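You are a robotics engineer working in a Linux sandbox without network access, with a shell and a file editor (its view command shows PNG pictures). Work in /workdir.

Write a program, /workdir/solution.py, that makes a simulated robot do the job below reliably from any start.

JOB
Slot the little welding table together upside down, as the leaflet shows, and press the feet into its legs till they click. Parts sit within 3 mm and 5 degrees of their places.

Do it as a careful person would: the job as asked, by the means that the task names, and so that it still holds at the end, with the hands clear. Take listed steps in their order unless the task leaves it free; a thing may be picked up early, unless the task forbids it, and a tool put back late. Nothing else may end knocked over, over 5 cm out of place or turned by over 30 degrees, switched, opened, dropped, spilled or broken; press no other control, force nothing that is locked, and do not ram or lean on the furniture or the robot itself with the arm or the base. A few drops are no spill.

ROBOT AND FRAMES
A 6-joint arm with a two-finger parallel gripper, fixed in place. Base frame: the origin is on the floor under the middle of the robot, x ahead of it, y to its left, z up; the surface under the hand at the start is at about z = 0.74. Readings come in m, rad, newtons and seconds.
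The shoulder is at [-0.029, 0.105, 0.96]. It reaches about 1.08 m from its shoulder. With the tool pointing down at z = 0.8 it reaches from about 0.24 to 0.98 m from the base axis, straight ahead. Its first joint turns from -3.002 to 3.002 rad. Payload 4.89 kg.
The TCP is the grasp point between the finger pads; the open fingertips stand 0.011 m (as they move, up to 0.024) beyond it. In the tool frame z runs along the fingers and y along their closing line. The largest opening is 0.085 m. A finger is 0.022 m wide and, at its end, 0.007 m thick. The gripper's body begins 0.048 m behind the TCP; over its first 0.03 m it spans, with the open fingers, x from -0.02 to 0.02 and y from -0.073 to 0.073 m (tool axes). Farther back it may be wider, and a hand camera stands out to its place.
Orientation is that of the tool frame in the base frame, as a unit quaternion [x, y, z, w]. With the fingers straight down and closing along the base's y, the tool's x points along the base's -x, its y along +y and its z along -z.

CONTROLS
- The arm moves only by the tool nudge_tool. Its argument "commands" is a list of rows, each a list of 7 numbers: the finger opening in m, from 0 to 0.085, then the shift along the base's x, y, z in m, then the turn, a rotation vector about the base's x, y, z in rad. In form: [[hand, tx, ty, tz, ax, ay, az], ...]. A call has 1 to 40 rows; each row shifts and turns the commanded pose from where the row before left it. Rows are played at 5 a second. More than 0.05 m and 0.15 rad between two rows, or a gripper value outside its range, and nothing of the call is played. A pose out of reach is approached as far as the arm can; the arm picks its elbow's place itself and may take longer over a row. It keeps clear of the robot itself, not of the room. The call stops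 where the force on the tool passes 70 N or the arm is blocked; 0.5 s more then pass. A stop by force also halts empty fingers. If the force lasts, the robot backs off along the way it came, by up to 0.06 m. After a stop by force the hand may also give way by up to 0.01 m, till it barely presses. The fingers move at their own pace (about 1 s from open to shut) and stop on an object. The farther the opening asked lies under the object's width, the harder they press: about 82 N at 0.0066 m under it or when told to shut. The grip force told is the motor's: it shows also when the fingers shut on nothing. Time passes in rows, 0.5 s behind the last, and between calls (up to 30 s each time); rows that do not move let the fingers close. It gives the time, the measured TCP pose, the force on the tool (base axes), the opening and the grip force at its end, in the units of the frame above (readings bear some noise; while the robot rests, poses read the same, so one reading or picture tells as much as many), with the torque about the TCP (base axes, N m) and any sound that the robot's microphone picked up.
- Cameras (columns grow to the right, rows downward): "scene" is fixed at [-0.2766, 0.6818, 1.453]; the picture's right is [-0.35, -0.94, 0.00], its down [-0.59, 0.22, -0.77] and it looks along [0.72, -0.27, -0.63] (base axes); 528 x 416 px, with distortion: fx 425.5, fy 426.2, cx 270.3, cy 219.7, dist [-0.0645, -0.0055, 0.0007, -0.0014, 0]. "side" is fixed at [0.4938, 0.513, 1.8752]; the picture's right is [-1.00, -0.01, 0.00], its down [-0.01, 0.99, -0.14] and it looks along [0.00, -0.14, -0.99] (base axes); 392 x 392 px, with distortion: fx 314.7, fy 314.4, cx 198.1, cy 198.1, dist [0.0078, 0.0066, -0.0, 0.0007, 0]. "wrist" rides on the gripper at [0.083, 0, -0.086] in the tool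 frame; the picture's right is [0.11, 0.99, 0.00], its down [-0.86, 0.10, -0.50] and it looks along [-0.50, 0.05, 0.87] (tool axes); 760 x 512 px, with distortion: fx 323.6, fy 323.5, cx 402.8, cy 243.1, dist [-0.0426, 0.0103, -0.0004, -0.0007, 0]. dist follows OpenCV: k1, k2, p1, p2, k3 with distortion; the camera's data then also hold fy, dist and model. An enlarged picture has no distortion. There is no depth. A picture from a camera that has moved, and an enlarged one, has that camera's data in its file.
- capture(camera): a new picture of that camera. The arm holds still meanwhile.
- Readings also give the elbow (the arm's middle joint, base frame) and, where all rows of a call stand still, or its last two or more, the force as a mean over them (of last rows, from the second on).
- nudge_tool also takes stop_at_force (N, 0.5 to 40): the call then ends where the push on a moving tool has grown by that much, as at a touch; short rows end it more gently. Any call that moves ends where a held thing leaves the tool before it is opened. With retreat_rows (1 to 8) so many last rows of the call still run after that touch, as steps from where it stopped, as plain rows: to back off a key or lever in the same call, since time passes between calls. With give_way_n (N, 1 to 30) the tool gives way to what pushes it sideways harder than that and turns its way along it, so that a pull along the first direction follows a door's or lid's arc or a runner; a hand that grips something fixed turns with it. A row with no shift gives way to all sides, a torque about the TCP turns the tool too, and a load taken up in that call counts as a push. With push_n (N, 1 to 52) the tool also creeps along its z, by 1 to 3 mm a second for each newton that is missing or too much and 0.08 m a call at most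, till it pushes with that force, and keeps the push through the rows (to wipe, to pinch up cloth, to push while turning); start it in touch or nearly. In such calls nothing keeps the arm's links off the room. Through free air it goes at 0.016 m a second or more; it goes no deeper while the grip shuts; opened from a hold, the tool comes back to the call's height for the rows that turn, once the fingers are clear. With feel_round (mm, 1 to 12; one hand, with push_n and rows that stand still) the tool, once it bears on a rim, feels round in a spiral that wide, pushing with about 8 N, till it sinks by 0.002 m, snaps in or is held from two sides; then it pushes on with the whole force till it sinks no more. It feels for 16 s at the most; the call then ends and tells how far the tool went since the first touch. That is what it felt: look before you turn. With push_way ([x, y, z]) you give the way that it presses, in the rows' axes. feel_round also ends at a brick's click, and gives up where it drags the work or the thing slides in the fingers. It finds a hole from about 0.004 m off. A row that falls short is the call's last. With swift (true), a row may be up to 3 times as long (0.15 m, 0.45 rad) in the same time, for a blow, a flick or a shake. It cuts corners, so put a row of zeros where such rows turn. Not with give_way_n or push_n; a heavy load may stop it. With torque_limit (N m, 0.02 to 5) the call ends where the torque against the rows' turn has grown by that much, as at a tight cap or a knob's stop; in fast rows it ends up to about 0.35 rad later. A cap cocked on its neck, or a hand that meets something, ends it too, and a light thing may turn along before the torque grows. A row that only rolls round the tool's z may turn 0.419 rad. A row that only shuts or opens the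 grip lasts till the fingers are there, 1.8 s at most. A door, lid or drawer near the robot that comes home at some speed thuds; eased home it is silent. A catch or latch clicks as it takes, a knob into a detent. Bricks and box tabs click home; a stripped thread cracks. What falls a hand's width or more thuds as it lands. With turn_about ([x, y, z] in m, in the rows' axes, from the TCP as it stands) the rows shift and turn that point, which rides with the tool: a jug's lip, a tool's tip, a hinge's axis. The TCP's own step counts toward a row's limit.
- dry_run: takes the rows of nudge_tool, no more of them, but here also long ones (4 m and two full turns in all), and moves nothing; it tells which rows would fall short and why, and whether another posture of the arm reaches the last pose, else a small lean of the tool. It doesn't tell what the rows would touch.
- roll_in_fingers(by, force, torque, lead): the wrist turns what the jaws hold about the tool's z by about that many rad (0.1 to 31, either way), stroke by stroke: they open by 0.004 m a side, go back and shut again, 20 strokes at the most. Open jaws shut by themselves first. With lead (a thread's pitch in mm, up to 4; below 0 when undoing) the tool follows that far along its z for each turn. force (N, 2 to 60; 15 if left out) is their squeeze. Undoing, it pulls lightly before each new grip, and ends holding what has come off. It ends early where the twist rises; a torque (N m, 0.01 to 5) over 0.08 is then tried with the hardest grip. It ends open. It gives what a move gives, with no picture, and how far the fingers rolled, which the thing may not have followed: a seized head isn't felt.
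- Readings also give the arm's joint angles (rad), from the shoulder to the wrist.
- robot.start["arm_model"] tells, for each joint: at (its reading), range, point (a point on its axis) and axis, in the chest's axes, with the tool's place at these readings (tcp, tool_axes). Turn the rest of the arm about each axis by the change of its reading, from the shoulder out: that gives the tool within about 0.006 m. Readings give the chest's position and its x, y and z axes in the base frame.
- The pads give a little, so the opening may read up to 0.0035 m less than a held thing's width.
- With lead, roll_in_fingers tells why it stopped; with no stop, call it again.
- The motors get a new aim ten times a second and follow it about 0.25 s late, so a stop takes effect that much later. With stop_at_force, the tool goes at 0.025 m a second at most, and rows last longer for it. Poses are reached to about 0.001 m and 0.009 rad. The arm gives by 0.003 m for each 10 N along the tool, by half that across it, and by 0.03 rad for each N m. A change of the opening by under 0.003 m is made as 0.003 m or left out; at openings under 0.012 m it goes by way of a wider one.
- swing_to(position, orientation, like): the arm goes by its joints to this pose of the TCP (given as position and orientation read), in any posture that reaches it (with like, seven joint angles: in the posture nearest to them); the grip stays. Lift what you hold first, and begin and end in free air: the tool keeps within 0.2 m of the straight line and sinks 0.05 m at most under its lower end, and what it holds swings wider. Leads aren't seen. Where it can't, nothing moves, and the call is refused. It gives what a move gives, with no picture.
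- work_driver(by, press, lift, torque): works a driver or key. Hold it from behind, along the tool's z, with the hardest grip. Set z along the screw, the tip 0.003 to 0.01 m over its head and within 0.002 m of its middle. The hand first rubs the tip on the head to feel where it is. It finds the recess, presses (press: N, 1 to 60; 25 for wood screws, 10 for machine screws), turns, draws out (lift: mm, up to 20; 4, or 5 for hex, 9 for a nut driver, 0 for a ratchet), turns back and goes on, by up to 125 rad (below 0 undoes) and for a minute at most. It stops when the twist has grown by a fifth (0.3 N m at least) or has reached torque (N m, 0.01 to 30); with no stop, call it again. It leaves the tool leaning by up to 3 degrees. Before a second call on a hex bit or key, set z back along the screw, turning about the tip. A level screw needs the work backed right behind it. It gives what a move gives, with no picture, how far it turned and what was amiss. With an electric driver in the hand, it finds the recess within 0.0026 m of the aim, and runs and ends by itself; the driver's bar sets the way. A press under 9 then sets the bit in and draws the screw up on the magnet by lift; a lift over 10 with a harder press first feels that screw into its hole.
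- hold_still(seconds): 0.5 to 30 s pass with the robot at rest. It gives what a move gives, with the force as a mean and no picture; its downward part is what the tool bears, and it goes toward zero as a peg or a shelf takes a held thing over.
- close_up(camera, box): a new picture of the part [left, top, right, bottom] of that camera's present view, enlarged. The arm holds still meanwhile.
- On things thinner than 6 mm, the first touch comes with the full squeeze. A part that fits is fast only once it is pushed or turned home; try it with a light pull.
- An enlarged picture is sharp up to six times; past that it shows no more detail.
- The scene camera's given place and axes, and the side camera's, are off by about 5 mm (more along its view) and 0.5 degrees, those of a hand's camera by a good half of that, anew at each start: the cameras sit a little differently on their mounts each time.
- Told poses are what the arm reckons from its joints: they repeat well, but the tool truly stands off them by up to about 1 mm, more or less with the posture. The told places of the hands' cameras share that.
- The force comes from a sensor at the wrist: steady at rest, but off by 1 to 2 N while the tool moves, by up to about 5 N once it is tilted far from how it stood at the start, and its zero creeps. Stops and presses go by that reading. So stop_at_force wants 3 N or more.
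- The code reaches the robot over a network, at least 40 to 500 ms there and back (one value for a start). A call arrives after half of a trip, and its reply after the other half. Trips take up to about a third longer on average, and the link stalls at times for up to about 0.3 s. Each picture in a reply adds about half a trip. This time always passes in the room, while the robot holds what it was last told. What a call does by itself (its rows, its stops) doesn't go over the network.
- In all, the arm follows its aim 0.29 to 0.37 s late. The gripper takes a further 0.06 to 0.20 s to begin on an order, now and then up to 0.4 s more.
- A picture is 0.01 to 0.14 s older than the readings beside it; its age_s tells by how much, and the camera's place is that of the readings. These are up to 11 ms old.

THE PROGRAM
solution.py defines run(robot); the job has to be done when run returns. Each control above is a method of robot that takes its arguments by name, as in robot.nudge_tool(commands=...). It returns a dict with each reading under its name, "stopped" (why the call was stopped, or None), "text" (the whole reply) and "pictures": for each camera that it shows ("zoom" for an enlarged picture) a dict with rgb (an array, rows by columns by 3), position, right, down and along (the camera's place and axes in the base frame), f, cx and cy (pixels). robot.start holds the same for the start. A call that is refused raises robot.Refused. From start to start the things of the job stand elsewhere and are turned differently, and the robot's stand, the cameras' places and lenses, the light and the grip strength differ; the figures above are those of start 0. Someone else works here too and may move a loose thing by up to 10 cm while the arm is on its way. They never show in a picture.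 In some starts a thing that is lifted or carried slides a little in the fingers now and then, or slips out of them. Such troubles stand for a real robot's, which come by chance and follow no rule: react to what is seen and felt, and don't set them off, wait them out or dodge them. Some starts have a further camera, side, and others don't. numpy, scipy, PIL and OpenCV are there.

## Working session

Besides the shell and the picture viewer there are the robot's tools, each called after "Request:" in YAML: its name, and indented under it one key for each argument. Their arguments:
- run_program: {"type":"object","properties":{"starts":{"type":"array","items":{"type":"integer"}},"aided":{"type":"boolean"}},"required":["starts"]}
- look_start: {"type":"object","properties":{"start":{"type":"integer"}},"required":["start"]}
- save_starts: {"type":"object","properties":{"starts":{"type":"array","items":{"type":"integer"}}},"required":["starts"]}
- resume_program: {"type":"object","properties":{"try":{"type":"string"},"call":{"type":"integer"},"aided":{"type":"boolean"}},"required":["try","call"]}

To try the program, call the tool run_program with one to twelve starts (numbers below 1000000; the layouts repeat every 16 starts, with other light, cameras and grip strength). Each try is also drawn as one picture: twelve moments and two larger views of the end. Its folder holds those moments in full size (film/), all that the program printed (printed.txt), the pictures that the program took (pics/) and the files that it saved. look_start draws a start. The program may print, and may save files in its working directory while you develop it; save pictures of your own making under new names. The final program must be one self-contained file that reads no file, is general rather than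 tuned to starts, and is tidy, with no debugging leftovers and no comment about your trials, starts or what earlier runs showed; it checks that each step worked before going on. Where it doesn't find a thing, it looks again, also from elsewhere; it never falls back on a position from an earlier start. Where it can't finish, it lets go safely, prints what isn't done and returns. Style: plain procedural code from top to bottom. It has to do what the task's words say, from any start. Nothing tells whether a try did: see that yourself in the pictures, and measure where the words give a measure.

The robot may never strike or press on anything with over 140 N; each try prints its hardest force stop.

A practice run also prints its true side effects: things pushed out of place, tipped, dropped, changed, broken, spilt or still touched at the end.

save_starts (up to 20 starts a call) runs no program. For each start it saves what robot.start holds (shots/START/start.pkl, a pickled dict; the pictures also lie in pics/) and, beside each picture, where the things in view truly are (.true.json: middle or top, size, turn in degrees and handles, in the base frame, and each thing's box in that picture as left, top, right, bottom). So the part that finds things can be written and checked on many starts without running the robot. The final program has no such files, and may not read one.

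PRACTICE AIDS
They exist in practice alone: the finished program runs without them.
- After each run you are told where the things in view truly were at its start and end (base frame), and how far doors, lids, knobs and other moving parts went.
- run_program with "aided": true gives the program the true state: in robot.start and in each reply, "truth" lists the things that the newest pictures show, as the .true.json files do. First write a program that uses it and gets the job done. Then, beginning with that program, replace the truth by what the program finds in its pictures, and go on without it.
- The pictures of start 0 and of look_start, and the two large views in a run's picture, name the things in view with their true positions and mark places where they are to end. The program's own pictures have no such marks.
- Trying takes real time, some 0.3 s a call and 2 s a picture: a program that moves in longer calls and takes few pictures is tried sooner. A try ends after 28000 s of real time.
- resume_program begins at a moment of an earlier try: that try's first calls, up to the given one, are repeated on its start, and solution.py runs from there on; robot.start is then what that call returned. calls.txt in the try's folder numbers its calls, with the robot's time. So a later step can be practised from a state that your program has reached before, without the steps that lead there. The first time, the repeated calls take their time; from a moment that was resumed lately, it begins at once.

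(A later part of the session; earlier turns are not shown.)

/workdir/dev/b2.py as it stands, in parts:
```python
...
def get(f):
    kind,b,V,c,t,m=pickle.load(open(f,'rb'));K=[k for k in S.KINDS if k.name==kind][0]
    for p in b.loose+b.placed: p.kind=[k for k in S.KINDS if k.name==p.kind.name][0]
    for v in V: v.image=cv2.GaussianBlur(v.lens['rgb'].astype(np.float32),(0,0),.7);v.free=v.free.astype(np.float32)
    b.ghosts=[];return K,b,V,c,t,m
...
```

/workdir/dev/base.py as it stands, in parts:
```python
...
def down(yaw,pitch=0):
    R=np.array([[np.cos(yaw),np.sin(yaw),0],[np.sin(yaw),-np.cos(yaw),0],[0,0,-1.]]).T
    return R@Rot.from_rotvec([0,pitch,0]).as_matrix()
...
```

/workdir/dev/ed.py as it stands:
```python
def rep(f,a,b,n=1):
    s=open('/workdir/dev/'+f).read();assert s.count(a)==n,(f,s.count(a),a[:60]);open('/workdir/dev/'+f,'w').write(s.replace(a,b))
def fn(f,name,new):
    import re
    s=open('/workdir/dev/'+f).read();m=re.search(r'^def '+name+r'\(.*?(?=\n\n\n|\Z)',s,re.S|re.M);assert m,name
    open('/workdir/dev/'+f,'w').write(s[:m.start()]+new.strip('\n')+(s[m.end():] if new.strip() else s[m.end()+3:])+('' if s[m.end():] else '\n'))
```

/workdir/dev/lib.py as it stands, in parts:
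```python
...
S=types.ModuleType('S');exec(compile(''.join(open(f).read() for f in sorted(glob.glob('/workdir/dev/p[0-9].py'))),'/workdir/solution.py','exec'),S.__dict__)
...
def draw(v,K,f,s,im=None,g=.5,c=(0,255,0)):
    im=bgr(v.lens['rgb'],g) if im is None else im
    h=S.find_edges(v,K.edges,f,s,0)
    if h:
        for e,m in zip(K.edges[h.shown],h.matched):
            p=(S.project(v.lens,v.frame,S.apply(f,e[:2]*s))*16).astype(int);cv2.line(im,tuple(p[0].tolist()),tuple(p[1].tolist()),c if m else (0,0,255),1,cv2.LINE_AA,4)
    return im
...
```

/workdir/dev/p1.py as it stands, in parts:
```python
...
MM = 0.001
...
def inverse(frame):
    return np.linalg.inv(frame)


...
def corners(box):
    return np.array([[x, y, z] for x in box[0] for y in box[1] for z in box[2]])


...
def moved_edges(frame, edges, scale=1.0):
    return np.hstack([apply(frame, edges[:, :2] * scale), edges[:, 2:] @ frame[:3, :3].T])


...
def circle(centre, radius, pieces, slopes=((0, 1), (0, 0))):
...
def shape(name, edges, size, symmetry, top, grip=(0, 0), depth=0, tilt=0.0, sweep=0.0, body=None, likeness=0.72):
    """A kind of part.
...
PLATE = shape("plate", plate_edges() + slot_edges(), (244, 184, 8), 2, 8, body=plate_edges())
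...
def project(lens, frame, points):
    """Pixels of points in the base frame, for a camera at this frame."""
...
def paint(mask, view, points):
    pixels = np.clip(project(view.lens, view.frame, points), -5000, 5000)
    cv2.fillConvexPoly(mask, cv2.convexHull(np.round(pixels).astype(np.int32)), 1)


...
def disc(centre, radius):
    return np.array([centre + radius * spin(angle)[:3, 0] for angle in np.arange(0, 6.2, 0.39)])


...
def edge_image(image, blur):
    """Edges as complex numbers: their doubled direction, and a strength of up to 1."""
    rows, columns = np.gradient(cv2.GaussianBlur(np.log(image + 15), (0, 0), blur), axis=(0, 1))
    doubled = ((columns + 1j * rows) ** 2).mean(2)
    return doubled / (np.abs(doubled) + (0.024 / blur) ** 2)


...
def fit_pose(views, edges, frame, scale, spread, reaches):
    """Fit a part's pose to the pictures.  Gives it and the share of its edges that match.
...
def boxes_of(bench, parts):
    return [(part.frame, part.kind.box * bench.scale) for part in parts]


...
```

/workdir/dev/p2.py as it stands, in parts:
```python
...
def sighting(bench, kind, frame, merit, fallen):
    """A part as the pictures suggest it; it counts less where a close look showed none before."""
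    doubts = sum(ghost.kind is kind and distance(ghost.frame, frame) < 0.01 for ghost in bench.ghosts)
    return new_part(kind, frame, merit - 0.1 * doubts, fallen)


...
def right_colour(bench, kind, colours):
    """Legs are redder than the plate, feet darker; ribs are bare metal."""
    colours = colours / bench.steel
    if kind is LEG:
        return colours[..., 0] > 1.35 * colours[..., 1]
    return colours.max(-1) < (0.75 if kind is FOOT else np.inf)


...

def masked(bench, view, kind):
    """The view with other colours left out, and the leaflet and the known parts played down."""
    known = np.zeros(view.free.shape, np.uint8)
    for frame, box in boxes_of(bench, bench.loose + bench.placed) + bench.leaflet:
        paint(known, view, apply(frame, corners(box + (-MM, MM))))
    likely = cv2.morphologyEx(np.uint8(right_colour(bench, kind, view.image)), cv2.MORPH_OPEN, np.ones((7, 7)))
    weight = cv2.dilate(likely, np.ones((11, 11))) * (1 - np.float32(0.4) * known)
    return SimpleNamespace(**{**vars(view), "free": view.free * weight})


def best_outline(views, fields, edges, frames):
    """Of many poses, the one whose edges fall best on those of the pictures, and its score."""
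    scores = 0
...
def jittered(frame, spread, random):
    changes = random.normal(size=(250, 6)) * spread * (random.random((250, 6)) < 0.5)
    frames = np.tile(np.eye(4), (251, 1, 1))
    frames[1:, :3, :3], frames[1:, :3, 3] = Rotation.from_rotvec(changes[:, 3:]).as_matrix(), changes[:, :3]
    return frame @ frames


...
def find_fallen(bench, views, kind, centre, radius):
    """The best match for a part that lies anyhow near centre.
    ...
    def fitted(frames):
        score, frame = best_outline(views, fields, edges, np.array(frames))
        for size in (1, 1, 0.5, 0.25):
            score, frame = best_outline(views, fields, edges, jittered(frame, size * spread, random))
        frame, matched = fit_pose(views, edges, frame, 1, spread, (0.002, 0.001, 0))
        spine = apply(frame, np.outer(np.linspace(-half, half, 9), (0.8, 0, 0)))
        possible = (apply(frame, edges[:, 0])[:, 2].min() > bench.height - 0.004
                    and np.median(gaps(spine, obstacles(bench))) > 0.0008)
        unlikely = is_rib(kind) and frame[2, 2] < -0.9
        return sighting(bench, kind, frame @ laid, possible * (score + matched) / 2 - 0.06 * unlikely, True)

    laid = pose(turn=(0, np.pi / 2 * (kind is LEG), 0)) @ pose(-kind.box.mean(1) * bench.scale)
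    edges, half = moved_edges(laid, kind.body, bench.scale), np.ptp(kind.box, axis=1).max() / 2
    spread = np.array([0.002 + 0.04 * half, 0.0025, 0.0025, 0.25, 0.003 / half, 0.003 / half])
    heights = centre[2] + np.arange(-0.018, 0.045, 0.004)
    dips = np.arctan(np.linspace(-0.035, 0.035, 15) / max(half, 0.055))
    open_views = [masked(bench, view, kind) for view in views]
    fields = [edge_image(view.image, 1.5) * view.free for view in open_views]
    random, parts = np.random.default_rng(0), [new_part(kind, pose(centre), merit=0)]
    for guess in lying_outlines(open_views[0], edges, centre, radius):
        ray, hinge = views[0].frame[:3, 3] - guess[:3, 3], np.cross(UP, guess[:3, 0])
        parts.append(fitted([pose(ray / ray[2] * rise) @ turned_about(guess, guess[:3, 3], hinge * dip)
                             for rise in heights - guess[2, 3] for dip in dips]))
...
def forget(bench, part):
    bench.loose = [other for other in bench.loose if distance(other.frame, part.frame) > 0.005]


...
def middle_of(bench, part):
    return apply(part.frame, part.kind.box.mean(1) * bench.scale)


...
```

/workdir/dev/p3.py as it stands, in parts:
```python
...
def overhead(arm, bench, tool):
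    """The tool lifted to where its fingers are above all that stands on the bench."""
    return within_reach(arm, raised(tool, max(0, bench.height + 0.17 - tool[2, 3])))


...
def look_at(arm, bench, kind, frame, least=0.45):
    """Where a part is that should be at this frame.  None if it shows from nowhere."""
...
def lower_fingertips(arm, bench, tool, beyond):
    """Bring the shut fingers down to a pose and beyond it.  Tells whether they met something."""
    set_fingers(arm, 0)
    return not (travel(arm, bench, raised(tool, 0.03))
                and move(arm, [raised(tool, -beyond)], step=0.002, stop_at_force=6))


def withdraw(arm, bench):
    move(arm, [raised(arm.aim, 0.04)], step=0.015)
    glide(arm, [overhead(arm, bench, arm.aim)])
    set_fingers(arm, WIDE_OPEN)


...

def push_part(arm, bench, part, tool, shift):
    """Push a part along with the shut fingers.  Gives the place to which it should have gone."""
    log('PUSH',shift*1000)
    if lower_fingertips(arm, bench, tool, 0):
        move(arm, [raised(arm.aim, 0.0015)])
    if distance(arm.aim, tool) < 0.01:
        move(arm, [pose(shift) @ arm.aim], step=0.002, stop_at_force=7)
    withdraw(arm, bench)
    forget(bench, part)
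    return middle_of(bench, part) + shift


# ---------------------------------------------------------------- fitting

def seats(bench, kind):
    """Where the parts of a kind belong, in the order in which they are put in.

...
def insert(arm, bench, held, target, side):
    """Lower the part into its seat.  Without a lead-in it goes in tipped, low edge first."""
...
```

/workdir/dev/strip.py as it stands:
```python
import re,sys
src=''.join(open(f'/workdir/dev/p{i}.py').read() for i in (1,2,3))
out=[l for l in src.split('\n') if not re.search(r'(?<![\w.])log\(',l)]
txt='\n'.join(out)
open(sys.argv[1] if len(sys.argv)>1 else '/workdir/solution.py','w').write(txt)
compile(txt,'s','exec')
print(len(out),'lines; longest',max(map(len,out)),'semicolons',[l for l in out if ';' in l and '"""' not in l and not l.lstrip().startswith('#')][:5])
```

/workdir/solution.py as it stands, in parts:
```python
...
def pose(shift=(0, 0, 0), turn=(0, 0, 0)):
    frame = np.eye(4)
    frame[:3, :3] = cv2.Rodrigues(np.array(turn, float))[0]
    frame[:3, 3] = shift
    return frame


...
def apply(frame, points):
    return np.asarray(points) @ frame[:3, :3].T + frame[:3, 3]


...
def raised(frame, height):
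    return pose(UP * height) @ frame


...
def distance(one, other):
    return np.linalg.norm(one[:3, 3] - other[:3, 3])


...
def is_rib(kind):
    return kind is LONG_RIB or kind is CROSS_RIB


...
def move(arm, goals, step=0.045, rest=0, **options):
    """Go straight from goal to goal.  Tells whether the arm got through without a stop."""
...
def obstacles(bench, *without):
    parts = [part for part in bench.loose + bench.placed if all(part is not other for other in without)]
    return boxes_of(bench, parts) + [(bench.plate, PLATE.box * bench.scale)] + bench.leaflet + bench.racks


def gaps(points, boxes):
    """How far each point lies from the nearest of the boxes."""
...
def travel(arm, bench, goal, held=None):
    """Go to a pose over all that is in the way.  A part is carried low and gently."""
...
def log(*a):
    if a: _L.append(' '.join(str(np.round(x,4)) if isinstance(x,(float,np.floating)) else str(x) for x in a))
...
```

```bash
cd /workdir/dev; cat > /tmp/r4.py <<'EOF'
import sys;sys.path.insert(0,'/workdir/dev')
from b2 import *
f='sets/rib_29_201_166.pkl'
K,b,V,c,t,m=get(f)
p=S.find_fallen(b,V,K,c,.2);print(p.merit,S.middle_of(b,p),t['centre'],b.height)
ims=[]
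for v in V:
    im=draw(v,N(edges=K.body),p.frame,b.scale,g=.7)
    q=S.project(v.lens,v.frame,np.vstack([S.disc(t['centre'],.09),S.disc(S.middle_of(b,p),.09)]))
    cv2.circle(im,tuple(S.project(v.lens,v.frame,t['centre']).astype(int).tolist()),4,(255,0,0),2)
    l=np.maximum(q.min(0).astype(int),0);h=q.max(0).astype(int);cr=im[l[1]:h[1],l[0]:h[0]];s=400/max(cr.shape[:2]);cr=cv2.resize(cr,None,fx=s,fy=s);o=np.zeros((400,400,3),np.uint8);o[:cr.shape[0],:cr.shape[1]]=cr;ims.append(o)
cv2.imwrite('/tmp/a.png',np.hstack(ims))
EOF
python3 /tmp/r4.py
```

```text
0.7773132678695603 [0.52 0.47 0.76] [0.533, 0.579, 0.772] 0.7356097229491642
```

View /tmp/a.png

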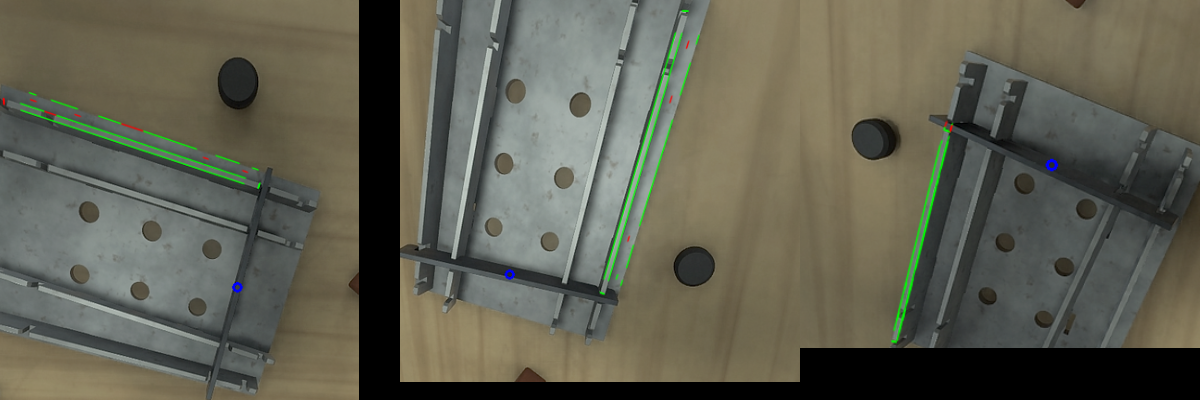

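```bash
cd /workdir/dev; cat > /tmp/e2.py <<'EOF'
import sys;sys.path.insert(0,'/workdir/dev')
from ed import *
f='p2.py'
rep(f,"""        spine = apply(frame, np.outer(np.linspace(-half, half, 9), (0.8, 0, 0)))
        possible = (apply(frame, edges[:, 0])[:, 2].min() > bench.height - 0.004
                    and np.median(gaps(spine, obstacles(bench))) > 0.0008)
""","""        possible = (apply(frame, edges[:, 0])[:, 2].min() > bench.height - 0.004
                    and all(np.median(gaps(apply(frame, spine), obstacles(bench))) > 0.0008 for spine in spines))
""")
rep(f,"""    heights = centre[2]""","""    spines = [np.linspace((-0.8 * half, 0, z), (0.8 * half, 0, z), 9)
              for z in ((-0.013, 0, 0.013) if is_rib(kind) else (0,))]
    heights = centre[2]""")
f='p3.py'
fn(f,'push_part','''
def push_part(arm, bench, part, tool, shift):
    """Push a part along with the shut fingers, if it is there.  Gives the place at which to look for it."""
    log('PUSH',shift*1000)
    travel(arm, bench, overhead(arm, bench, tool))
    if look_at(arm, bench, part.kind, part.frame) is None:
        bench.ghosts.append(part)
    else:
        if lower_fingertips(arm, bench, tool, 0):
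            move(arm, [raised(arm.aim, 0.0015)])
        if distance(arm.aim, tool) < 0.01:
            move(arm, [pose(shift) @ arm.aim], step=0.002, stop_at_force=7)
        withdraw(arm, bench)
    forget(bench, part)
    return middle_of(bench, part) + shift
''')
EOF
python3 /tmp/e2.py; python3 /tmp/r4.py; cd ..; python3 dev/strip.py; grep -n "_f\b\|truth\|final_check" solution.py | head
```

```text
0.7773132678695603 [0.52 0.47 0.76] [0.533, 0.579, 0.772] 0.7356097229491642
1683 lines; longest 117 semicolons ['    Its outlines in the first view give guesses; the other views tell their height and slope.']
```

```bash
cd /workdir/dev; cat > /tmp/r5.py <<'EOF'
import sys;sys.path.insert(0,'/workdir/dev')
from b2 import *
f='sets/rib_29_201_166.pkl'
K,b,V,c,t,m=get(f)
p=S.find_fallen(b,V,K,c,.2);pickle.dump(p.frame,open('/tmp/pf.pkl','wb'))
print(len(b.placed),len(b.loose),(S.inverse(b.plate)@p.frame)[:3]*[1,1,1,1000/b.scale],[(S.inverse(b.plate)@q.frame)[:3,3]*1000/b.scale for q in b.placed])
laid = S.pose(-K.box.mean(1) * b.scale);edges=S.moved_edges(laid, K.body, b.scale)
ov=[S.masked(b,v,K) for v in V];fields=[S.edge_image(v.image,1.5)*v.free for v in ov]
fr=p.frame@S.inverse(laid);half=.088;spread = np.array([0.002 + 0.04 * half, 0.0025, 0.0025, 0.25, 0.003 / half, 0.003 / half])
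print(S.best_outline(V,fields,edges,fr[None])[0],S.fit_pose(V,edges,fr,1,spread,(0,))[1])
rnd=np.random.default_rng(0)
for k in range(6):
  fr=S.pose(t['centre'],(0,0,np.radians(t['yaw']+90)))
  for size in (1,1,1,.5,.25): sc,fr=S.best_outline(V,fields,edges,S.jittered(fr,size*spread,rnd))
  fr,mt=S.fit_pose(V,edges,fr,1,spread,(.002,.001,0));print(round(sc,2),round(mt,2),(fr[:3,3]-t['centre'])*1000,fr[2,:3])
EOF
python3 /tmp/r5.py
```

```text
4 11 [[  1.     0.     0.   -15.69]
 [ -0.     0.94  -0.34  79.44]
 [ -0.     0.34   0.94  31.24]] [array([ 0., 46., 32.]), array([ 0., 76., 32.]), array([  0., -46.,  32.]), array([  0., -76.,  32.])]
0.6949134795467186 0.8205128205128205
0.69 0.74 [ 1.73 -0.25  0.62] [ 0.17 -0.    0.99]
0.69 0.74 [ 1.73 -0.26  0.63] [ 0.17 -0.    0.99]
0.7 0.74 [ 1.73 -0.25  0.62] [ 0.17 -0.    0.99]
0.68 0.74 [ 1.73 -0.25  0.62] [ 0.17 -0.    0.99]
0.67 0.74 [ 1.73 -0.25  0.62] [ 0.17 -0.    0.99]
0.69 0.74 [ 1.73 -0.25  0.62] [ 0.17 -0.    0.99]
```

```bash
cd /workdir/dev; cat > /tmp/e2.py <<'EOF'
import sys;sys.path.insert(0,'/workdir/dev')
from ed import *
f='p2.py'
fn(f,'masked','''
def masked(bench, view, kind):
    """The view with other colours left out, and the leaflet, the plate's rim and the known parts played down."""
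    known, (length, width, height) = np.zeros(view.free.shape, np.uint8), PLATE.box * bench.scale
    rim = [[(x, x), width, height] for x in length] + [[length, (y, y), height] for y in width]
    boxes = boxes_of(bench, bench.loose + bench.placed) + [(bench.plate, np.array(box)) for box in rim]
    for frame, box in boxes + bench.leaflet:
        paint(known, view, apply(frame, corners(box + (-MM, MM))))
    likely = cv2.morphologyEx(np.uint8(right_colour(bench, kind, view.image)), cv2.MORPH_OPEN, np.ones((7, 7)))
    weight = cv2.dilate(likely, np.ones((11, 11))) * (1 - np.float32(0.4) * known)
    return SimpleNamespace(**{**vars(view), "free": view.free * weight})
''')
rep(f,"it counts less where a close look showed none before.","it counts less where one was gone after in vain before.")
f='p3.py'
rep(f,"""    if look_at(arm, bench, part.kind, part.frame) is None:
        bench.ghosts.append(part)
    else:
        if lower""","""    if look_at(arm, bench, part.kind, part.frame) is not None:
        if lower""")
rep(f,"""    forget(bench, part)
    return middle_of(bench, part) + shift""","""    forget(bench, part)
    bench.ghosts.append(part)
    return middle_of(bench, part) + shift""")
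EOF
python3 /tmp/e2.py; python3 /tmp/r4.py; cd ..; python3 dev/strip.py
```

```text
0.7872986105673763 [0.61 0.53 0.76] [0.533, 0.579, 0.772] 0.7356097229491642
1684 lines; longest 117 semicolons ['    Its outlines in the first view give guesses; the other views tell their height and slope.']
```

```bash
cd /workdir/dev; sed -i '/^rnd=/,$d' /tmp/r5.py; python3 /tmp/r5.py
```

```text
4 11 [[ -1.    -0.05  -0.   -13.21]
 [  0.05  -1.     0.02 -37.16]
 [ -0.     0.02   1.    38.88]] [array([ 0., 46., 32.]), array([ 0., 76., 32.]), array([  0., -46.,  32.]), array([  0., -76.,  32.])]
0.6610209072675162 0.8757062146892656
```

View /tmp/a.png

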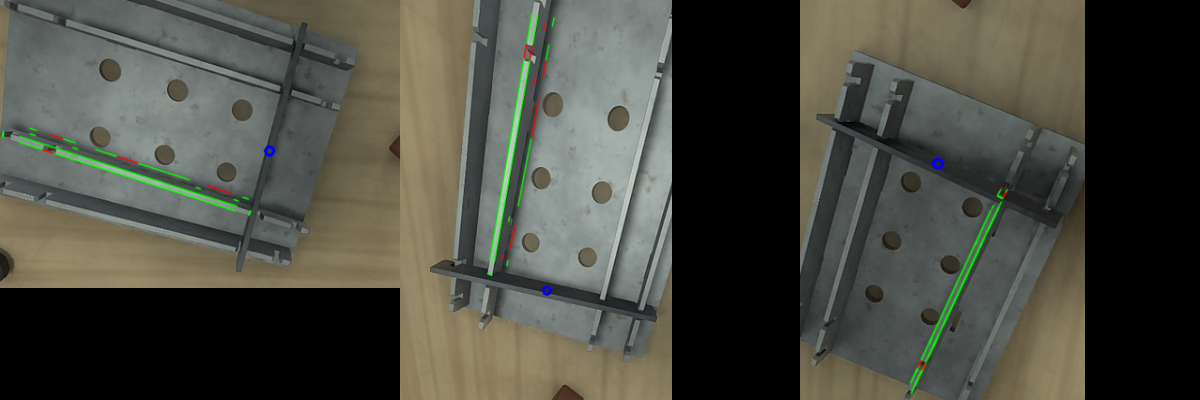

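```bash
cd /workdir/dev; cp ../solution.py clean_032.txt; (python3 b2.py rib > /tmp/b_rib.txt 2>&1 &) ; cat s2.sh
```

```text
# s2.sh RUN [last chars]
python3 /workdir/dev/sm.py $1 90000 | sed 's/ SEARCH [a-z]*\( rib\)\?/ S/g; s/FALLEN/F/g; s/ row [0-9]*: left the tool/ left/g; s/plan [a-z][a-z][a-z]/p/g; s/  */ /g; s/ *| */|/g; s/|#[0-9]* S|/|/g; s/\([0-9]\)\. /\1 /g' | awk -v n=${2:-900} '{i=index($0,"|"); h=substr($0,1,i); r=substr($0,i+1); if(length(r)>n) r="..." substr(r,length(r)-n); print h r}'
```

Request:
run_program:
  starts: [300,301,302,303,304,305,306,307,308,309,310,311]

```text
start 300: the program ran to its end; ended at 903 s after 423 calls; force stops 0; side effects: none; picture: runs/032_start300/film.png
truly, at the start (base frame, m): long rib middle [0.192, 0.631, 0.763], turned -45.0 degrees; cross rib middle [0.605, 0.304, 0.767], turned -45.0 degrees; table leg middle [0.209, 0.856, 0.791], turned -41.0 degrees; long rib middle [0.219, 0.658, 0.763], turned -45.0 degrees; cross rib middle [0.631, 0.277, 0.767], turned -45.0 degrees; table leg middle [0.366, 0.842, 0.791], turned -64.0 degrees; long rib middle [0.246, 0.685, 0.763], turned -45.0 degrees; cross rib middle [0.658, 0.251, 0.767], turned -45.0 degrees; table leg middle [0.357, 0.715, 0.791], turned -2.0 degrees; long rib middle [0.272, 0.712, 0.763], turned -45.0 degrees; cross rib middle [0.685, 0.224, 0.767], turned -45.0 degrees; table leg middle [0.427, 0.674, 0.791], turned 9.0 degrees; rubber foot middle [0.413, 0.312, 0.75], turned -163.0 degrees; rubber foot middle [0.719, 0.421, 0.75], turned -169.0 degrees; rubber foot middle [0.642, 0.406, 0.75], turned 151.0 degrees; rubber foot middle [0.543, 0.289, 0.75], turned -156.0 degrees
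truly, at the end (base frame, m): long rib middle [0.486, 0.497, 0.758], turned 128.0 degrees; cross rib middle [0.476, 0.58, 0.762], turned -52.0 degrees; table leg middle [0.421, 0.556, 0.799], turned -52.0 degrees; long rib middle [0.463, 0.479, 0.758], turned 128.0 degrees; cross rib middle [0.458, 0.602, 0.762], turned -52.0 degrees; table leg middle [0.528, 0.419, 0.799], turned -52.0 degrees; long rib middle [0.554, 0.55, 0.758], turned 128.0 degrees; cross rib middle [0.564, 0.466, 0.762], turned -52.0 degrees; table leg middle [0.513, 0.627, 0.799], turned -52.0 degrees; long rib middle [0.577, 0.567, 0.758], turned 128.0 degrees; cross rib middle [0.582, 0.444, 0.762], turned -52.0 degrees; table leg middle [0.619, 0.49, 0.799], turned 38.0 degrees; rubber foot middle [0.513, 0.627, 0.853], turned -153.0 degrees; rubber foot middle [0.421, 0.556, 0.853], turned -154.0 degrees; rubber foot middle [0.528, 0.419, 0.853], turned 137.0 degrees; rubber foot middle [0.619, 0.49, 0.853], turned -80.0 degrees

start 301: the program ran to its end; ended at 889 s after 420 calls; force stops 0; side effects: none; picture: runs/032_start301/film.png
truly, at the start (base frame, m): long rib middle [0.183, 0.64, 0.77], turned -44.0 degrees; cross rib middle [0.597, 0.322, 0.774], turned -44.0 degrees; table leg middle [0.409, 0.785, 0.801], turned -26.0 degrees; long rib middle [0.212, 0.669, 0.77], turned -44.0 degrees; cross rib middle [0.626, 0.293, 0.774], turned -44.0 degrees; table leg middle [0.242, 0.81, 0.801], turned -91.0 degrees; long rib middle [0.241, 0.699, 0.77], turned -44.0 degrees; cross rib middle [0.656, 0.264, 0.774], turned -44.0 degrees; table leg middle [0.34, 0.732, 0.801], turned -48.0 degrees; long rib middle [0.27, 0.728, 0.77], turned -44.0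 degrees; cross rib middle [0.685, 0.235, 0.774], turned -44.0 degrees; table leg middle [0.387, 0.691, 0.801], turned -5.0 degrees; rubber foot middle [0.329, 0.393, 0.756], turned -133.0 degrees; rubber foot middle [0.575, 0.606, 0.756], turned 78.0 degrees; rubber foot middle [0.88, 0.284, 0.756], turned -64.0 degrees; rubber foot middle [0.434, 0.257, 0.756], turned -19.0 degrees
truly, at the end (base frame, m): long rib middle [0.447, 0.46, 0.765], turned 142.0 degrees; cross rib middle [0.414, 0.545, 0.769], turned -38.0 degrees; table leg middle [0.363, 0.505, 0.809], turned -38.0 degrees; long rib middle [0.428, 0.435, 0.765], turned 142.0 degrees; cross rib middle [0.39, 0.564, 0.769], turned -38.0 degrees; table leg middle [0.44, 0.605, 0.809], turned -128.0 degrees; long rib middle [0.505, 0.535, 0.765], turned 142.0 degrees; cross rib middle [0.538, 0.449, 0.769], turned -38.0 degrees; table leg middle [0.589, 0.489, 0.809], turned -38.0 degrees; long rib middle [0.524, 0.559, 0.765], turned 142.0 degrees; cross rib middle [0.562, 0.43, 0.769], turned -38.0 degrees; table leg middle [0.512, 0.39, 0.809], turned 52.0 degrees; rubber foot middle [0.589, 0.489, 0.868], turned -127.0 degrees; rubber foot middle [0.512, 0.39, 0.868], turned 87.0 degrees; rubber foot middle [0.44, 0.605, 0.868], turned -23.0 degrees; rubber foot middle [0.363, 0.505, 0.868], turned 15.0 degrees

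start 302: the program ran to its end; ended at 1086 s after 488 calls; force stops 0; side effects: none; picture: runs/032_start302/film.png
truly, at the start (base frame, m): long rib middle [0.373, 0.548, 0.767], turned -57.0 degrees; cross rib middle [0.704, 0.14, 0.771], turned -57.0 degrees; table leg middle [0.42, 0.756, 0.796], turned -33.0 degrees; long rib middle [0.406, 0.569, 0.767], turned -57.0 degrees; cross rib middle [0.725, 0.107, 0.771], turned -57.0 degrees; table leg middle [0.594, 0.647, 0.796], turned -37.0 degrees; long rib middle [0.438, 0.59, 0.767], turned -57.0 degrees; cross rib middle [0.741, 0.072, 0.771], turned -58.0 degrees; table leg middle [0.527, 0.613, 0.796], turned -46.0 degrees; long rib middle [0.47, 0.61, 0.767], turned -57.0 degrees; cross rib middle [0.768, 0.031, 0.771], turned -68.0 degrees; table leg middle [0.598, 0.593, 0.796], turned -79.0 degrees; rubber foot middle [0.75, 0.258, 0.754], turned -19.0 degrees; rubber foot middle [1.011, 0.164, 0.754], turned -133.0 degrees; rubber foot middle [0.688, -0.05, 0.754], turned -132.0 degrees; rubber foot middle [0.88, -0.034, 0.754], turned -11.0 degrees
truly, at the end (base frame, m): long rib middle [0.579, 0.312, 0.762], turned -96.0 degrees; cross rib middle [0.631, 0.38, 0.766], turned -97.0 degrees; table leg middle [0.575, 0.4, 0.803], turned -96.0 degrees; long rib middle [0.55, 0.315, 0.762], turned -96.0 degrees; cross rib middle [0.635, 0.408, 0.766], turned -97.0 degrees; table leg middle [0.555, 0.227, 0.803], turned -96.0 degrees; long rib middle [0.667, 0.302, 0.762], turned -96.0 degrees; cross rib middle [0.615, 0.234, 0.766], turned -96.0 degrees; table leg middle [0.691, 0.387, 0.803], turned -96.0 degrees; long rib middle [0.696, 0.299, 0.762], turned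 -97.0 degrees; cross rib middle [0.612, 0.206, 0.766], turned -96.0 degrees; table leg middle [0.672, 0.214, 0.803], turned -97.0 degrees; rubber foot middle [0.555, 0.227, 0.859], turned -14.0 degrees; rubber foot middle [0.672, 0.214, 0.859], turned -143.0 degrees; rubber foot middle [0.691, 0.387, 0.859], turned -113.0 degrees; rubber foot middle [0.575, 0.4, 0.859], turned -7.0 degrees

start 303: the program ran to its end; ended at 856 s after 385 calls; force stops 0; side effects: none; picture: runs/032_start303/film.png
truly, at the start (base frame, m): long rib middle [0.225, 0.659, 0.764], turned -46.0 degrees; cross rib middle [0.628, 0.328, 0.768], turned -46.0 degrees; table leg middle [0.227, 0.872, 0.795], turned -73.0 degrees; long rib middle [0.255, 0.688, 0.764], turned -46.0 degrees; cross rib middle [0.657, 0.298, 0.768], turned -46.0 degrees; table leg middle [0.325, 0.824, 0.795], turned -47.0 degrees; long rib middle [0.285, 0.716, 0.764], turned -46.0 degrees; cross rib middle [0.685, 0.268, 0.768], turned -46.0 degrees; table leg middle [0.388, 0.774, 0.795], turned -33.0 degrees; long rib middle [0.315, 0.745, 0.764], turned -46.0 degrees; cross rib middle [0.714, 0.238, 0.768], turned -46.0 degrees; table leg middle [0.444, 0.71, 0.795], turned -40.0 degrees; rubber foot middle [0.41, 0.431, 0.75], turned 166.0 degrees; rubber foot middle [0.475, 0.327, 0.75], turned -11.0 degrees; rubber foot middle [0.567, 0.349, 0.75], turned 7.0 degrees; rubber foot middle [0.743, 0.489, 0.75], turned -118.0 degrees
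truly, at the end (base frame, m): long rib middle [0.483, 0.491, 0.759], turned 134.0 degrees; cross rib middle [0.463, 0.581, 0.763], turned -46.0 degrees; table leg middle [0.629, 0.5, 0.804], turned -136.0 degrees; long rib middle [0.461, 0.469, 0.759], turned 134.0 degrees; cross rib middle [0.441, 0.603, 0.763], turned -46.0 degrees; table leg middle [0.538, 0.412, 0.804], turned -46.0 degrees; long rib middle [0.552, 0.557, 0.759], turned 134.0 degrees; cross rib middle [0.572, 0.467, 0.763], turned -46.0 degrees; table leg middle [0.406, 0.547, 0.804], turned -46.0 degrees; long rib middle [0.574, 0.579, 0.759], turned 134.0 degrees; cross rib middle [0.594, 0.444, 0.763], turned -46.0 degrees; table leg middle [0.498, 0.636, 0.804], turned -46.0 degrees; rubber foot middle [0.498, 0.636, 0.864], turned 166.0 degrees; rubber foot middle [0.406, 0.547, 0.864], turned 13.0 degrees; rubber foot middle [0.629, 0.5, 0.864], turned -43.0 degrees; rubber foot middle [0.538, 0.412, 0.864], turned -116.0 degrees

start 304: the program ran to its end; ended at 1056 s after 514 calls; force stops 0; side effects: none; picture: runs/032_start304/film.png
truly, at the start (base frame, m): long rib middle [0.299, 0.649, 0.767], turned -56.0 degrees; cross rib middle [0.64, 0.256, 0.771], turned -56.0 degrees; table leg middle [0.451, 0.839, 0.799], turned -50.0 degrees; long rib middle [0.336, 0.668, 0.767], turned -56.0 degrees; cross rib middle [0.663, 0.221, 0.771], turned -56.0 degrees; table leg middle [0.538, 0.771, 0.799], turned -72.0 degrees; long rib middle [0.369, 0.696, 0.767], turned -56.0 degrees; cross rib middle [0.687, 0.186, 0.771], turned -56.0 degrees; table leg middle [0.484, 0.71, 0.799], turned -99.0 degrees; long rib middle [0.4, 0.725, 0.767], turned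 -56.0 degrees; cross rib middle [0.711, 0.151, 0.771], turned -56.0 degrees; table leg middle [0.538, 0.716, 0.799], turned -90.0 degrees; rubber foot middle [0.57, 0.106, 0.753], turned -139.0 degrees; rubber foot middle [0.848, 0.292, 0.753], turned -128.0 degrees; rubber foot middle [0.468, 0.272, 0.753], turned -39.0 degrees; rubber foot middle [0.883, 0.201, 0.753], turned -137.0 degrees
truly, at the end (base frame, m): long rib middle [0.569, 0.412, 0.762], turned 146.0 degrees; cross rib middle [0.531, 0.497, 0.766], turned -35.0 degrees; table leg middle [0.713, 0.45, 0.807], turned -34.0 degrees; long rib middle [0.551, 0.386, 0.762], turned 146.0 degrees; cross rib middle [0.504, 0.515, 0.766], turned -34.0 degrees; table leg middle [0.64, 0.345, 0.807], turned -34.0 degrees; long rib middle [0.624, 0.492, 0.762], turned 146.0 degrees; cross rib middle [0.663, 0.407, 0.766], turned -34.0 degrees; table leg middle [0.482, 0.453, 0.807], turned -34.0 degrees; long rib middle [0.642, 0.518, 0.762], turned 145.0 degrees; cross rib middle [0.689, 0.388, 0.766], turned -35.0 degrees; table leg middle [0.555, 0.559, 0.807], turned -125.0 degrees; rubber foot middle [0.713, 0.45, 0.868], turned -87.0 degrees; rubber foot middle [0.555, 0.559, 0.868], turned -89.0 degrees; rubber foot middle [0.482, 0.453, 0.868], turned 0.0 degrees; rubber foot middle [0.64, 0.345, 0.868], turned -82.0 degrees

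start 305: the program ran to its end; ended at 1139 s after 453 calls; force stops 0; side effects: none; picture: runs/032_start305/film.png
truly, at the start (base frame, m): long rib middle [0.27, 0.598, 0.76], turned -55.0 degrees; cross rib middle [0.616, 0.21, 0.764], turned -55.0 degrees; table leg middle [0.438, 0.809, 0.792], turned -50.0 degrees; long rib middle [0.305, 0.623, 0.76], turned -55.0 degrees; cross rib middle [0.64, 0.175, 0.764], turned -55.0 degrees; table leg middle [0.555, 0.648, 0.792], turned -36.0 degrees; long rib middle [0.34, 0.647, 0.76], turned -55.0 degrees; cross rib middle [0.664, 0.14, 0.764], turned -55.0 degrees; table leg middle [0.455, 0.711, 0.792], turned -61.0 degrees; long rib middle [0.375, 0.671, 0.76], turned -55.0 degrees; cross rib middle [0.688, 0.105, 0.764], turned -55.0 degrees; table leg middle [0.487, 0.602, 0.792], turned -25.0 degrees; rubber foot middle [0.831, 0.131, 0.745], turned 149.0 degrees; rubber foot middle [0.82, 0.035, 0.745], turned 169.0 degrees; rubber foot middle [0.482, 0.121, 0.745], turned -173.0 degrees; rubber foot middle [0.714, 0.312, 0.745], turned 83.0 degrees
truly, at the end (base frame, m): long rib middle [0.547, 0.385, 0.755], turned 142.0 degrees; cross rib middle [0.514, 0.473, 0.759], turned -38.0 degrees; table leg middle [0.542, 0.535, 0.8], turned -38.0 degrees; long rib middle [0.527, 0.359, 0.755], turned 141.0 degrees; cross rib middle [0.489, 0.493, 0.759], turned -38.0 degrees; table leg middle [0.462, 0.432, 0.8], turned -38.0 degrees; long rib middle [0.608, 0.462, 0.755], turned 141.0 degrees; cross rib middle [0.641, 0.373, 0.759], turned -38.0 degrees; table leg middle [0.694, 0.413, 0.8], turned -38.0 degrees; long rib middle [0.628, 0.487, 0.755], turned 142.0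 degrees; cross rib middle [0.666, 0.353, 0.759], turned -38.0 degrees; table leg middle [0.614, 0.312, 0.8], turned -39.0 degrees; rubber foot middle [0.614, 0.312, 0.862], turned -155.0 degrees; rubber foot middle [0.542, 0.535, 0.862], turned -137.0 degrees; rubber foot middle [0.462, 0.432, 0.862], turned -124.0 degrees; rubber foot middle [0.694, 0.413, 0.862], turned 86.0 degrees

start 306: the program ran to its end; ended at 842 s after 418 calls; force stops 0; side effects: none; picture: runs/032_start306/film.png
truly, at the start (base frame, m): long rib middle [0.196, 0.709, 0.758], turned -47.0 degrees; cross rib middle [0.592, 0.373, 0.762], turned -47.0 degrees; table leg middle [0.246, 0.914, 0.79], turned -56.0 degrees; long rib middle [0.228, 0.738, 0.758], turned -47.0 degrees; cross rib middle [0.621, 0.341, 0.762], turned -47.0 degrees; table leg middle [0.4, 0.917, 0.79], turned -9.0 degrees; long rib middle [0.26, 0.768, 0.758], turned -47.0 degrees; cross rib middle [0.65, 0.309, 0.762], turned -47.0 degrees; table leg middle [0.382, 0.849, 0.79], turned -46.0 degrees; long rib middle [0.292, 0.797, 0.758], turned -47.0 degrees; cross rib middle [0.68, 0.278, 0.762], turned -47.0 degrees; table leg middle [0.426, 0.762, 0.79], turned -58.0 degrees; rubber foot middle [0.42, 0.421, 0.743], turned 118.0 degrees; rubber foot middle [0.702, 0.448, 0.743], turned -92.0 degrees; rubber foot middle [0.465, 0.322, 0.743], turned 35.0 degrees; rubber foot middle [0.819, 0.414, 0.743], turned 174.0 degrees
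truly, at the end (base frame, m): long rib middle [0.48, 0.497, 0.752], turned 158.0 degrees; cross rib middle [0.422, 0.573, 0.756], turned -22.0 degrees; table leg middle [0.565, 0.446, 0.798], turned -22.0 degrees; long rib middle [0.468, 0.467, 0.752], turned 158.0 degrees; cross rib middle [0.392, 0.585, 0.756], turned -22.0 degrees; table leg middle [0.614, 0.568, 0.798], turned -21.0 degrees; long rib middle [0.516, 0.589, 0.752], turned 158.0 degrees; cross rib middle [0.574, 0.513, 0.756], turned -22.0 degrees; table leg middle [0.432, 0.641, 0.798], turned -22.0 degrees; long rib middle [0.528, 0.62, 0.752], turned 158.0 degrees; cross rib middle [0.604, 0.501, 0.756], turned -22.0 degrees; table leg middle [0.383, 0.519, 0.798], turned -22.0 degrees; rubber foot middle [0.614, 0.568, 0.861], turned 150.0 degrees; rubber foot middle [0.432, 0.641, 0.861], turned -48.0 degrees; rubber foot middle [0.383, 0.519, 0.861], turned 84.0 degrees; rubber foot middle [0.565, 0.446, 0.861], turned -133.0 degrees

start 307: the program ran to its end; ended at 1104 s after 424 calls; force stops 0; side effects: none; picture: runs/032_start307/film.png
truly, at the start (base frame, m): long rib middle [0.384, 0.67, 0.776], turned -50.0 degrees; cross rib middle [0.763, 0.313, 0.78], turned -50.0 degrees; table leg middle [0.561, 0.885, 0.807], turned -32.0 degrees; long rib middle [0.416, 0.697, 0.776], turned -50.0 degrees; cross rib middle [0.79, 0.281, 0.78], turned -50.0 degrees; table leg middle [0.637, 0.818, 0.807], turned -54.0 degrees; long rib middle [0.448, 0.724, 0.776], turned -50.0 degrees; cross rib middle [0.817, 0.249, 0.78], turned -50.0 degrees; table leg middle [0.576, 0.789, 0.807], turned -54.0 degrees; long rib middle [0.48, 0.751, 0.776], turned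 -50.0 degrees; cross rib middle [0.844, 0.217, 0.78], turned -50.0 degrees; table leg middle [0.599, 0.667, 0.807], turned -48.0 degrees; rubber foot middle [0.571, 0.334, 0.761], turned -73.0 degrees; rubber foot middle [0.832, 0.1, 0.761], turned -52.0 degrees; rubber foot middle [0.87, 0.175, 0.761], turned 162.0 degrees; rubber foot middle [0.864, 0.419, 0.761], turned -75.0 degrees
truly, at the end (base frame, m): long rib middle [0.623, 0.428, 0.771], turned 158.0 degrees; cross rib middle [0.567, 0.502, 0.775], turned -22.0 degrees; table leg middle [0.707, 0.378, 0.815], turned -113.0 degrees; long rib middle [0.612, 0.398, 0.771], turned 158.0 degrees; cross rib middle [0.538, 0.513, 0.775], turned -22.0 degrees; table leg middle [0.754, 0.496, 0.815], turned -112.0 degrees; long rib middle [0.659, 0.517, 0.771], turned 158.0 degrees; cross rib middle [0.715, 0.443, 0.775], turned -21.0 degrees; table leg middle [0.576, 0.566, 0.815], turned -22.0 degrees; long rib middle [0.67, 0.547, 0.771], turned 158.0 degrees; cross rib middle [0.745, 0.431, 0.775], turned -22.0 degrees; table leg middle [0.529, 0.448, 0.815], turned -22.0 degrees; rubber foot middle [0.529, 0.448, 0.876], turned -21.0 degrees; rubber foot middle [0.576, 0.566, 0.876], turned 15.0 degrees; rubber foot middle [0.754, 0.496, 0.876], turned -98.0 degrees; rubber foot middle [0.707, 0.378, 0.876], turned -119.0 degrees

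start 308: the program ran to its end; ended at 927 s after 403 calls; force stops 0; side effects: none; picture: runs/032_start308/film.png
truly, at the start (base frame, m): long rib middle [0.196, 0.73, 0.774], turned -47.0 degrees; cross rib middle [0.596, 0.391, 0.777], turned -47.0 degrees; table leg middle [0.223, 0.927, 0.803], turned -57.0 degrees; long rib middle [0.225, 0.757, 0.774], turned -47.0 degrees; cross rib middle [0.623, 0.362, 0.777], turned -47.0 degrees; table leg middle [0.473, 0.929, 0.803], turned -49.0 degrees; long rib middle [0.254, 0.784, 0.774], turned -47.0 degrees; cross rib middle [0.65, 0.334, 0.777], turned -47.0 degrees; table leg middle [0.335, 0.82, 0.803], turned -51.0 degrees; long rib middle [0.282, 0.811, 0.774], turned -47.0 degrees; cross rib middle [0.677, 0.305, 0.777], turned -47.0 degrees; table leg middle [0.53, 0.745, 0.803], turned -32.0 degrees; rubber foot middle [0.824, 0.341, 0.76], turned -166.0 degrees; rubber foot middle [0.615, 0.455, 0.76], turned 96.0 degrees; rubber foot middle [0.667, 0.602, 0.76], turned -115.0 degrees; rubber foot middle [0.46, 0.381, 0.76], turned -51.0 degrees
truly, at the end (base frame, m): long rib middle [0.397, 0.559, 0.769], turned -99.0 degrees; cross rib middle [0.453, 0.626, 0.773], turned -99.0 degrees; table leg middle [0.368, 0.473, 0.811], turned -9.0 degrees; long rib middle [0.367, 0.564, 0.769], turned -99.0 degrees; cross rib middle [0.458, 0.655, 0.773], turned -99.0 degrees; table leg middle [0.487, 0.455, 0.811], turned -9.0 degrees; long rib middle [0.486, 0.545, 0.769], turned -99.0 degrees; cross rib middle [0.429, 0.478, 0.773], turned -99.0 degrees; table leg middle [0.515, 0.632, 0.811], turned -9.0 degrees; long rib middle [0.515, 0.54, 0.769], turned -99.0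 degrees; cross rib middle [0.425, 0.449, 0.773], turned -99.0 degrees; table leg middle [0.397, 0.651, 0.811], turned -9.0 degrees; rubber foot middle [0.368, 0.473, 0.868], turned -99.0 degrees; rubber foot middle [0.487, 0.455, 0.868], turned 122.0 degrees; rubber foot middle [0.515, 0.632, 0.868], turned -72.0 degrees; rubber foot middle [0.397, 0.651, 0.868], turned 2.0 degrees

start 309: the program ran to its end; ended at 1009 s after 436 calls; force stops 0; side effects: none; picture: runs/032_start309/film.png
truly, at the start (base frame, m): long rib middle [0.071, 0.681, 0.76], turned -40.0 degrees; cross rib middle [0.509, 0.394, 0.763], turned -40.0 degrees; table leg middle [0.169, 0.957, 0.79], turned -55.0 degrees; long rib middle [0.097, 0.712, 0.76], turned -40.0 degrees; cross rib middle [0.54, 0.368, 0.763], turned -40.0 degrees; table leg middle [0.239, 0.867, 0.79], turned -65.0 degrees; long rib middle [0.123, 0.742, 0.76], turned -40.0 degrees; cross rib middle [0.571, 0.342, 0.763], turned -40.0 degrees; table leg middle [0.371, 0.771, 0.79], turned -44.0 degrees; long rib middle [0.149, 0.773, 0.76], turned -40.0 degrees; cross rib middle [0.602, 0.317, 0.763], turned -40.0 degrees; table leg middle [0.318, 0.753, 0.79], turned -39.0 degrees; rubber foot middle [0.634, 0.582, 0.746], turned -156.0 degrees; rubber foot middle [0.598, 0.198, 0.746], turned -37.0 degrees; rubber foot middle [0.776, 0.358, 0.746], turned 147.0 degrees; rubber foot middle [0.603, 0.487, 0.746], turned -82.0 degrees
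truly, at the end (base frame, m): long rib middle [0.382, 0.584, 0.755], turned -175.0 degrees; cross rib middle [0.462, 0.544, 0.758], turned 5.0 degrees; table leg middle [0.299, 0.47, 0.798], turned -86.0 degrees; long rib middle [0.38, 0.614, 0.755], turned -175.0 degrees; cross rib middle [0.492, 0.547, 0.758], turned 5.0 degrees; table leg middle [0.29, 0.591, 0.798], turned -85.0 degrees; long rib middle [0.389, 0.492, 0.755], turned -175.0 degrees; cross rib middle [0.31, 0.532, 0.758], turned 5.0 degrees; table leg middle [0.482, 0.484, 0.798], turned -85.0 degrees; long rib middle [0.392, 0.461, 0.755], turned -175.0 degrees; cross rib middle [0.279, 0.529, 0.758], turned 5.0 degrees; table leg middle [0.472, 0.606, 0.798], turned -85.0 degrees; rubber foot middle [0.472, 0.606, 0.856], turned 172.0 degrees; rubber foot middle [0.299, 0.47, 0.856], turned -49.0 degrees; rubber foot middle [0.29, 0.591, 0.856], turned -139.0 degrees; rubber foot middle [0.482, 0.484, 0.856], turned -103.0 degrees

start 310: the program ran to its end; ended at 1441 s after 633 calls; force stops 0; side effects: none; picture: runs/032_start310/film.png
truly, at the start (base frame, m): long rib middle [0.226, 0.58, 0.763], turned -49.0 degrees; cross rib middle [0.613, 0.23, 0.767], turned -49.0 degrees; table leg middle [0.451, 0.824, 0.794], turned -67.0 degrees; long rib middle [0.257, 0.607, 0.763], turned -49.0 degrees; cross rib middle [0.641, 0.199, 0.767], turned -49.0 degrees; table leg middle [0.439, 0.727, 0.794], turned -44.0 degrees; long rib middle [0.288, 0.634, 0.763], turned -49.0 degrees; cross rib middle [0.668, 0.168, 0.767], turned -49.0 degrees; table leg middle [0.384, 0.66, 0.794], turned -73.0 degrees; long rib middle [0.32, 0.661, 0.763], turned -49.0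 degrees; cross rib middle [0.686, 0.129, 0.767], turned -48.0 degrees; table leg middle [0.446, 0.625, 0.794], turned -32.0 degrees; rubber foot middle [0.77, 0.269, 0.748], turned -151.0 degrees; rubber foot middle [0.832, 0.019, 0.748], turned 121.0 degrees; rubber foot middle [0.44, 0.243, 0.748], turned 28.0 degrees; rubber foot middle [0.877, 0.402, 0.748], turned 24.0 degrees
truly, at the end (base frame, m): long rib middle [0.452, 0.4, 0.758], turned 123.0 degrees; cross rib middle [0.448, 0.491, 0.761], turned -57.0 degrees; table leg middle [0.596, 0.382, 0.802], turned -57.0 degrees; long rib middle [0.426, 0.382, 0.758], turned 123.0 degrees; cross rib middle [0.431, 0.518, 0.761], turned -57.0 degrees; table leg middle [0.387, 0.471, 0.802], turned -57.0 degrees; long rib middle [0.531, 0.452, 0.758], turned 123.0 degrees; cross rib middle [0.551, 0.334, 0.761], turned -57.0 degrees; table leg middle [0.493, 0.54, 0.802], turned -57.0 degrees; long rib middle [0.557, 0.469, 0.758], turned 123.0 degrees; cross rib middle [0.535, 0.36, 0.761], turned -57.0 degrees; table leg middle [0.49, 0.313, 0.802], turned -147.0 degrees; rubber foot middle [0.49, 0.313, 0.862], turned -123.0 degrees; rubber foot middle [0.493, 0.54, 0.862], turned 165.0 degrees; rubber foot middle [0.387, 0.471, 0.862], turned 42.0 degrees; rubber foot middle [0.596, 0.382, 0.862], turned -37.0 degrees

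start 311: the program ran to its end; ended at 1095 s after 497 calls; force stops 0; side effects: none; picture: runs/032_start311/film.png
truly, at the start (base frame, m): long rib middle [0.241, 0.714, 0.774], turned -49.0 degrees; cross rib middle [0.629, 0.357, 0.777], turned -49.0 degrees; table leg middle [0.314, 0.957, 0.801], turned -89.0 degrees; long rib middle [0.269, 0.739, 0.774], turned -49.0 degrees; cross rib middle [0.654, 0.329, 0.777], turned -49.0 degrees; table leg middle [0.447, 0.848, 0.801], turned -35.0 degrees; long rib middle [0.297, 0.763, 0.774], turned -49.0 degrees; cross rib middle [0.678, 0.301, 0.777], turned -49.0 degrees; table leg middle [0.501, 0.805, 0.801], turned -89.0 degrees; long rib middle [0.325, 0.788, 0.774], turned -49.0 degrees; cross rib middle [0.703, 0.273, 0.777], turned -49.0 degrees; table leg middle [0.384, 0.635, 0.801], turned -64.0 degrees; rubber foot middle [0.726, 0.509, 0.761], turned 89.0 degrees; rubber foot middle [0.467, 0.333, 0.761], turned -66.0 degrees; rubber foot middle [0.628, 0.14, 0.761], turned -37.0 degrees; rubber foot middle [0.844, 0.268, 0.761], turned 150.0 degrees
truly, at the end (base frame, m): long rib middle [0.535, 0.56, 0.769], turned 156.0 degrees; cross rib middle [0.487, 0.628, 0.772], turned -24.0 degrees; table leg middle [0.653, 0.617, 0.809], turned -113.0 degrees; long rib middle [0.524, 0.535, 0.769], turned 156.0 degrees; cross rib middle [0.462, 0.639, 0.772], turned -24.0 degrees; table leg middle [0.608, 0.513, 0.809], turned -24.0 degrees; long rib middle [0.57, 0.639, 0.769], turned 156.0 degrees; cross rib middle [0.617, 0.571, 0.772], turned -24.0 degrees; table leg middle [0.497, 0.685, 0.809], turned -114.0 degrees; long rib middle [0.581, 0.664, 0.769],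 turned 156.0 degrees; cross rib middle [0.643, 0.56, 0.772], turned -24.0 degrees; table leg middle [0.452, 0.582, 0.809], turned -24.0 degrees; rubber foot middle [0.497, 0.685, 0.862], turned 122.0 degrees; rubber foot middle [0.467, 0.333, 0.761], turned -66.0 degrees; rubber foot middle [0.452, 0.582, 0.862], turned 34.0 degrees; rubber foot middle [0.608, 0.513, 0.862], turned -146.0 degrees
Stopped: a foot cannot be got at.
Not done: foot, 1 of 4 not fitted.
```

```bash
cd /workdir; cat /tmp/b_rib.txt | cut -c1-600; for d in runs/032_*; do echo -n "$d: $(wc -c < $d/printed.txt) $(grep -ci 'snap\|click' $d/calls.txt) $(grep -ci 'thud' $d/calls.txt); "; done; echo; tail -22 runs/032_start311/calls.txt | cut -c1-150; ls runs/032_start311 runs/032_start311/pics | tail -12
```

```text
good .76(.75) .81(.76) .81(.57) .81(.81) .82(.83) .84(.81) .85(.74) .86(.75) .86(.87) .88(.90) .88(.89) .89(.90) .89(.90) .89(.80) .89(.91) .89(.89) .90(.89) .90(.90) .91(.90) .91(.84) .91(.92) .91(.92) .92(.89) .92(.83) .92(.92) .92(.92) .92(.92) .93(.93) .93(.93)
neg 2 .50(.56) .64(.53)
bad 0.79(0.59) 29_201_166 e93 t10/1 750 s
runs/032_start300: 0 0 0; runs/032_start301: 0 0 0; runs/032_start302: 0 0 0; runs/032_start303: 0 0 0; runs/032_start304: 0 0 0; runs/032_start305: 0 0 0; runs/032_start306: 0 0 0; runs/032_start307: 0 0 0; runs/032_start308: 0 0 0; runs/032_start309: 0 0 0; runs/032_start310: 0 0 0; runs/032_start311: 69 0 0; 
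476 1054.1 s nudge_tool
477 1055.9 s nudge_tool
478 1059.5 s nudge_tool
479 1061.9 s nudge_tool
480 1064.5 s nudge_tool
481 1070.9 s nudge_tool
482 1073.7 s nudge_tool
483 1073.8 s close_up
484 1075.4 s nudge_tool
485 1078.9 s nudge_tool
486 1079.9 s nudge_tool
487 1081.7 s nudge_tool
488 1083.1 s nudge_tool
489 1084.5 s nudge_tool
490 1086.7 s nudge_tool
491 1086.9 s close_up
492 1087.1 s capture
493 1088.9 s nudge_tool
494 1090.3 s nudge_tool
495 1091.9 s nudge_tool
496 1093.2 s nudge_tool
497 1094.6 s nudge_tool
520_wrist.json
520_wrist.png
522_zoom.json
522_zoom.png
523_wrist.json
523_wrist.png
532_zoom.json
532_zoom.png
540_zoom.json
540_zoom.png
541_wrist.json
541_wrist.png
```

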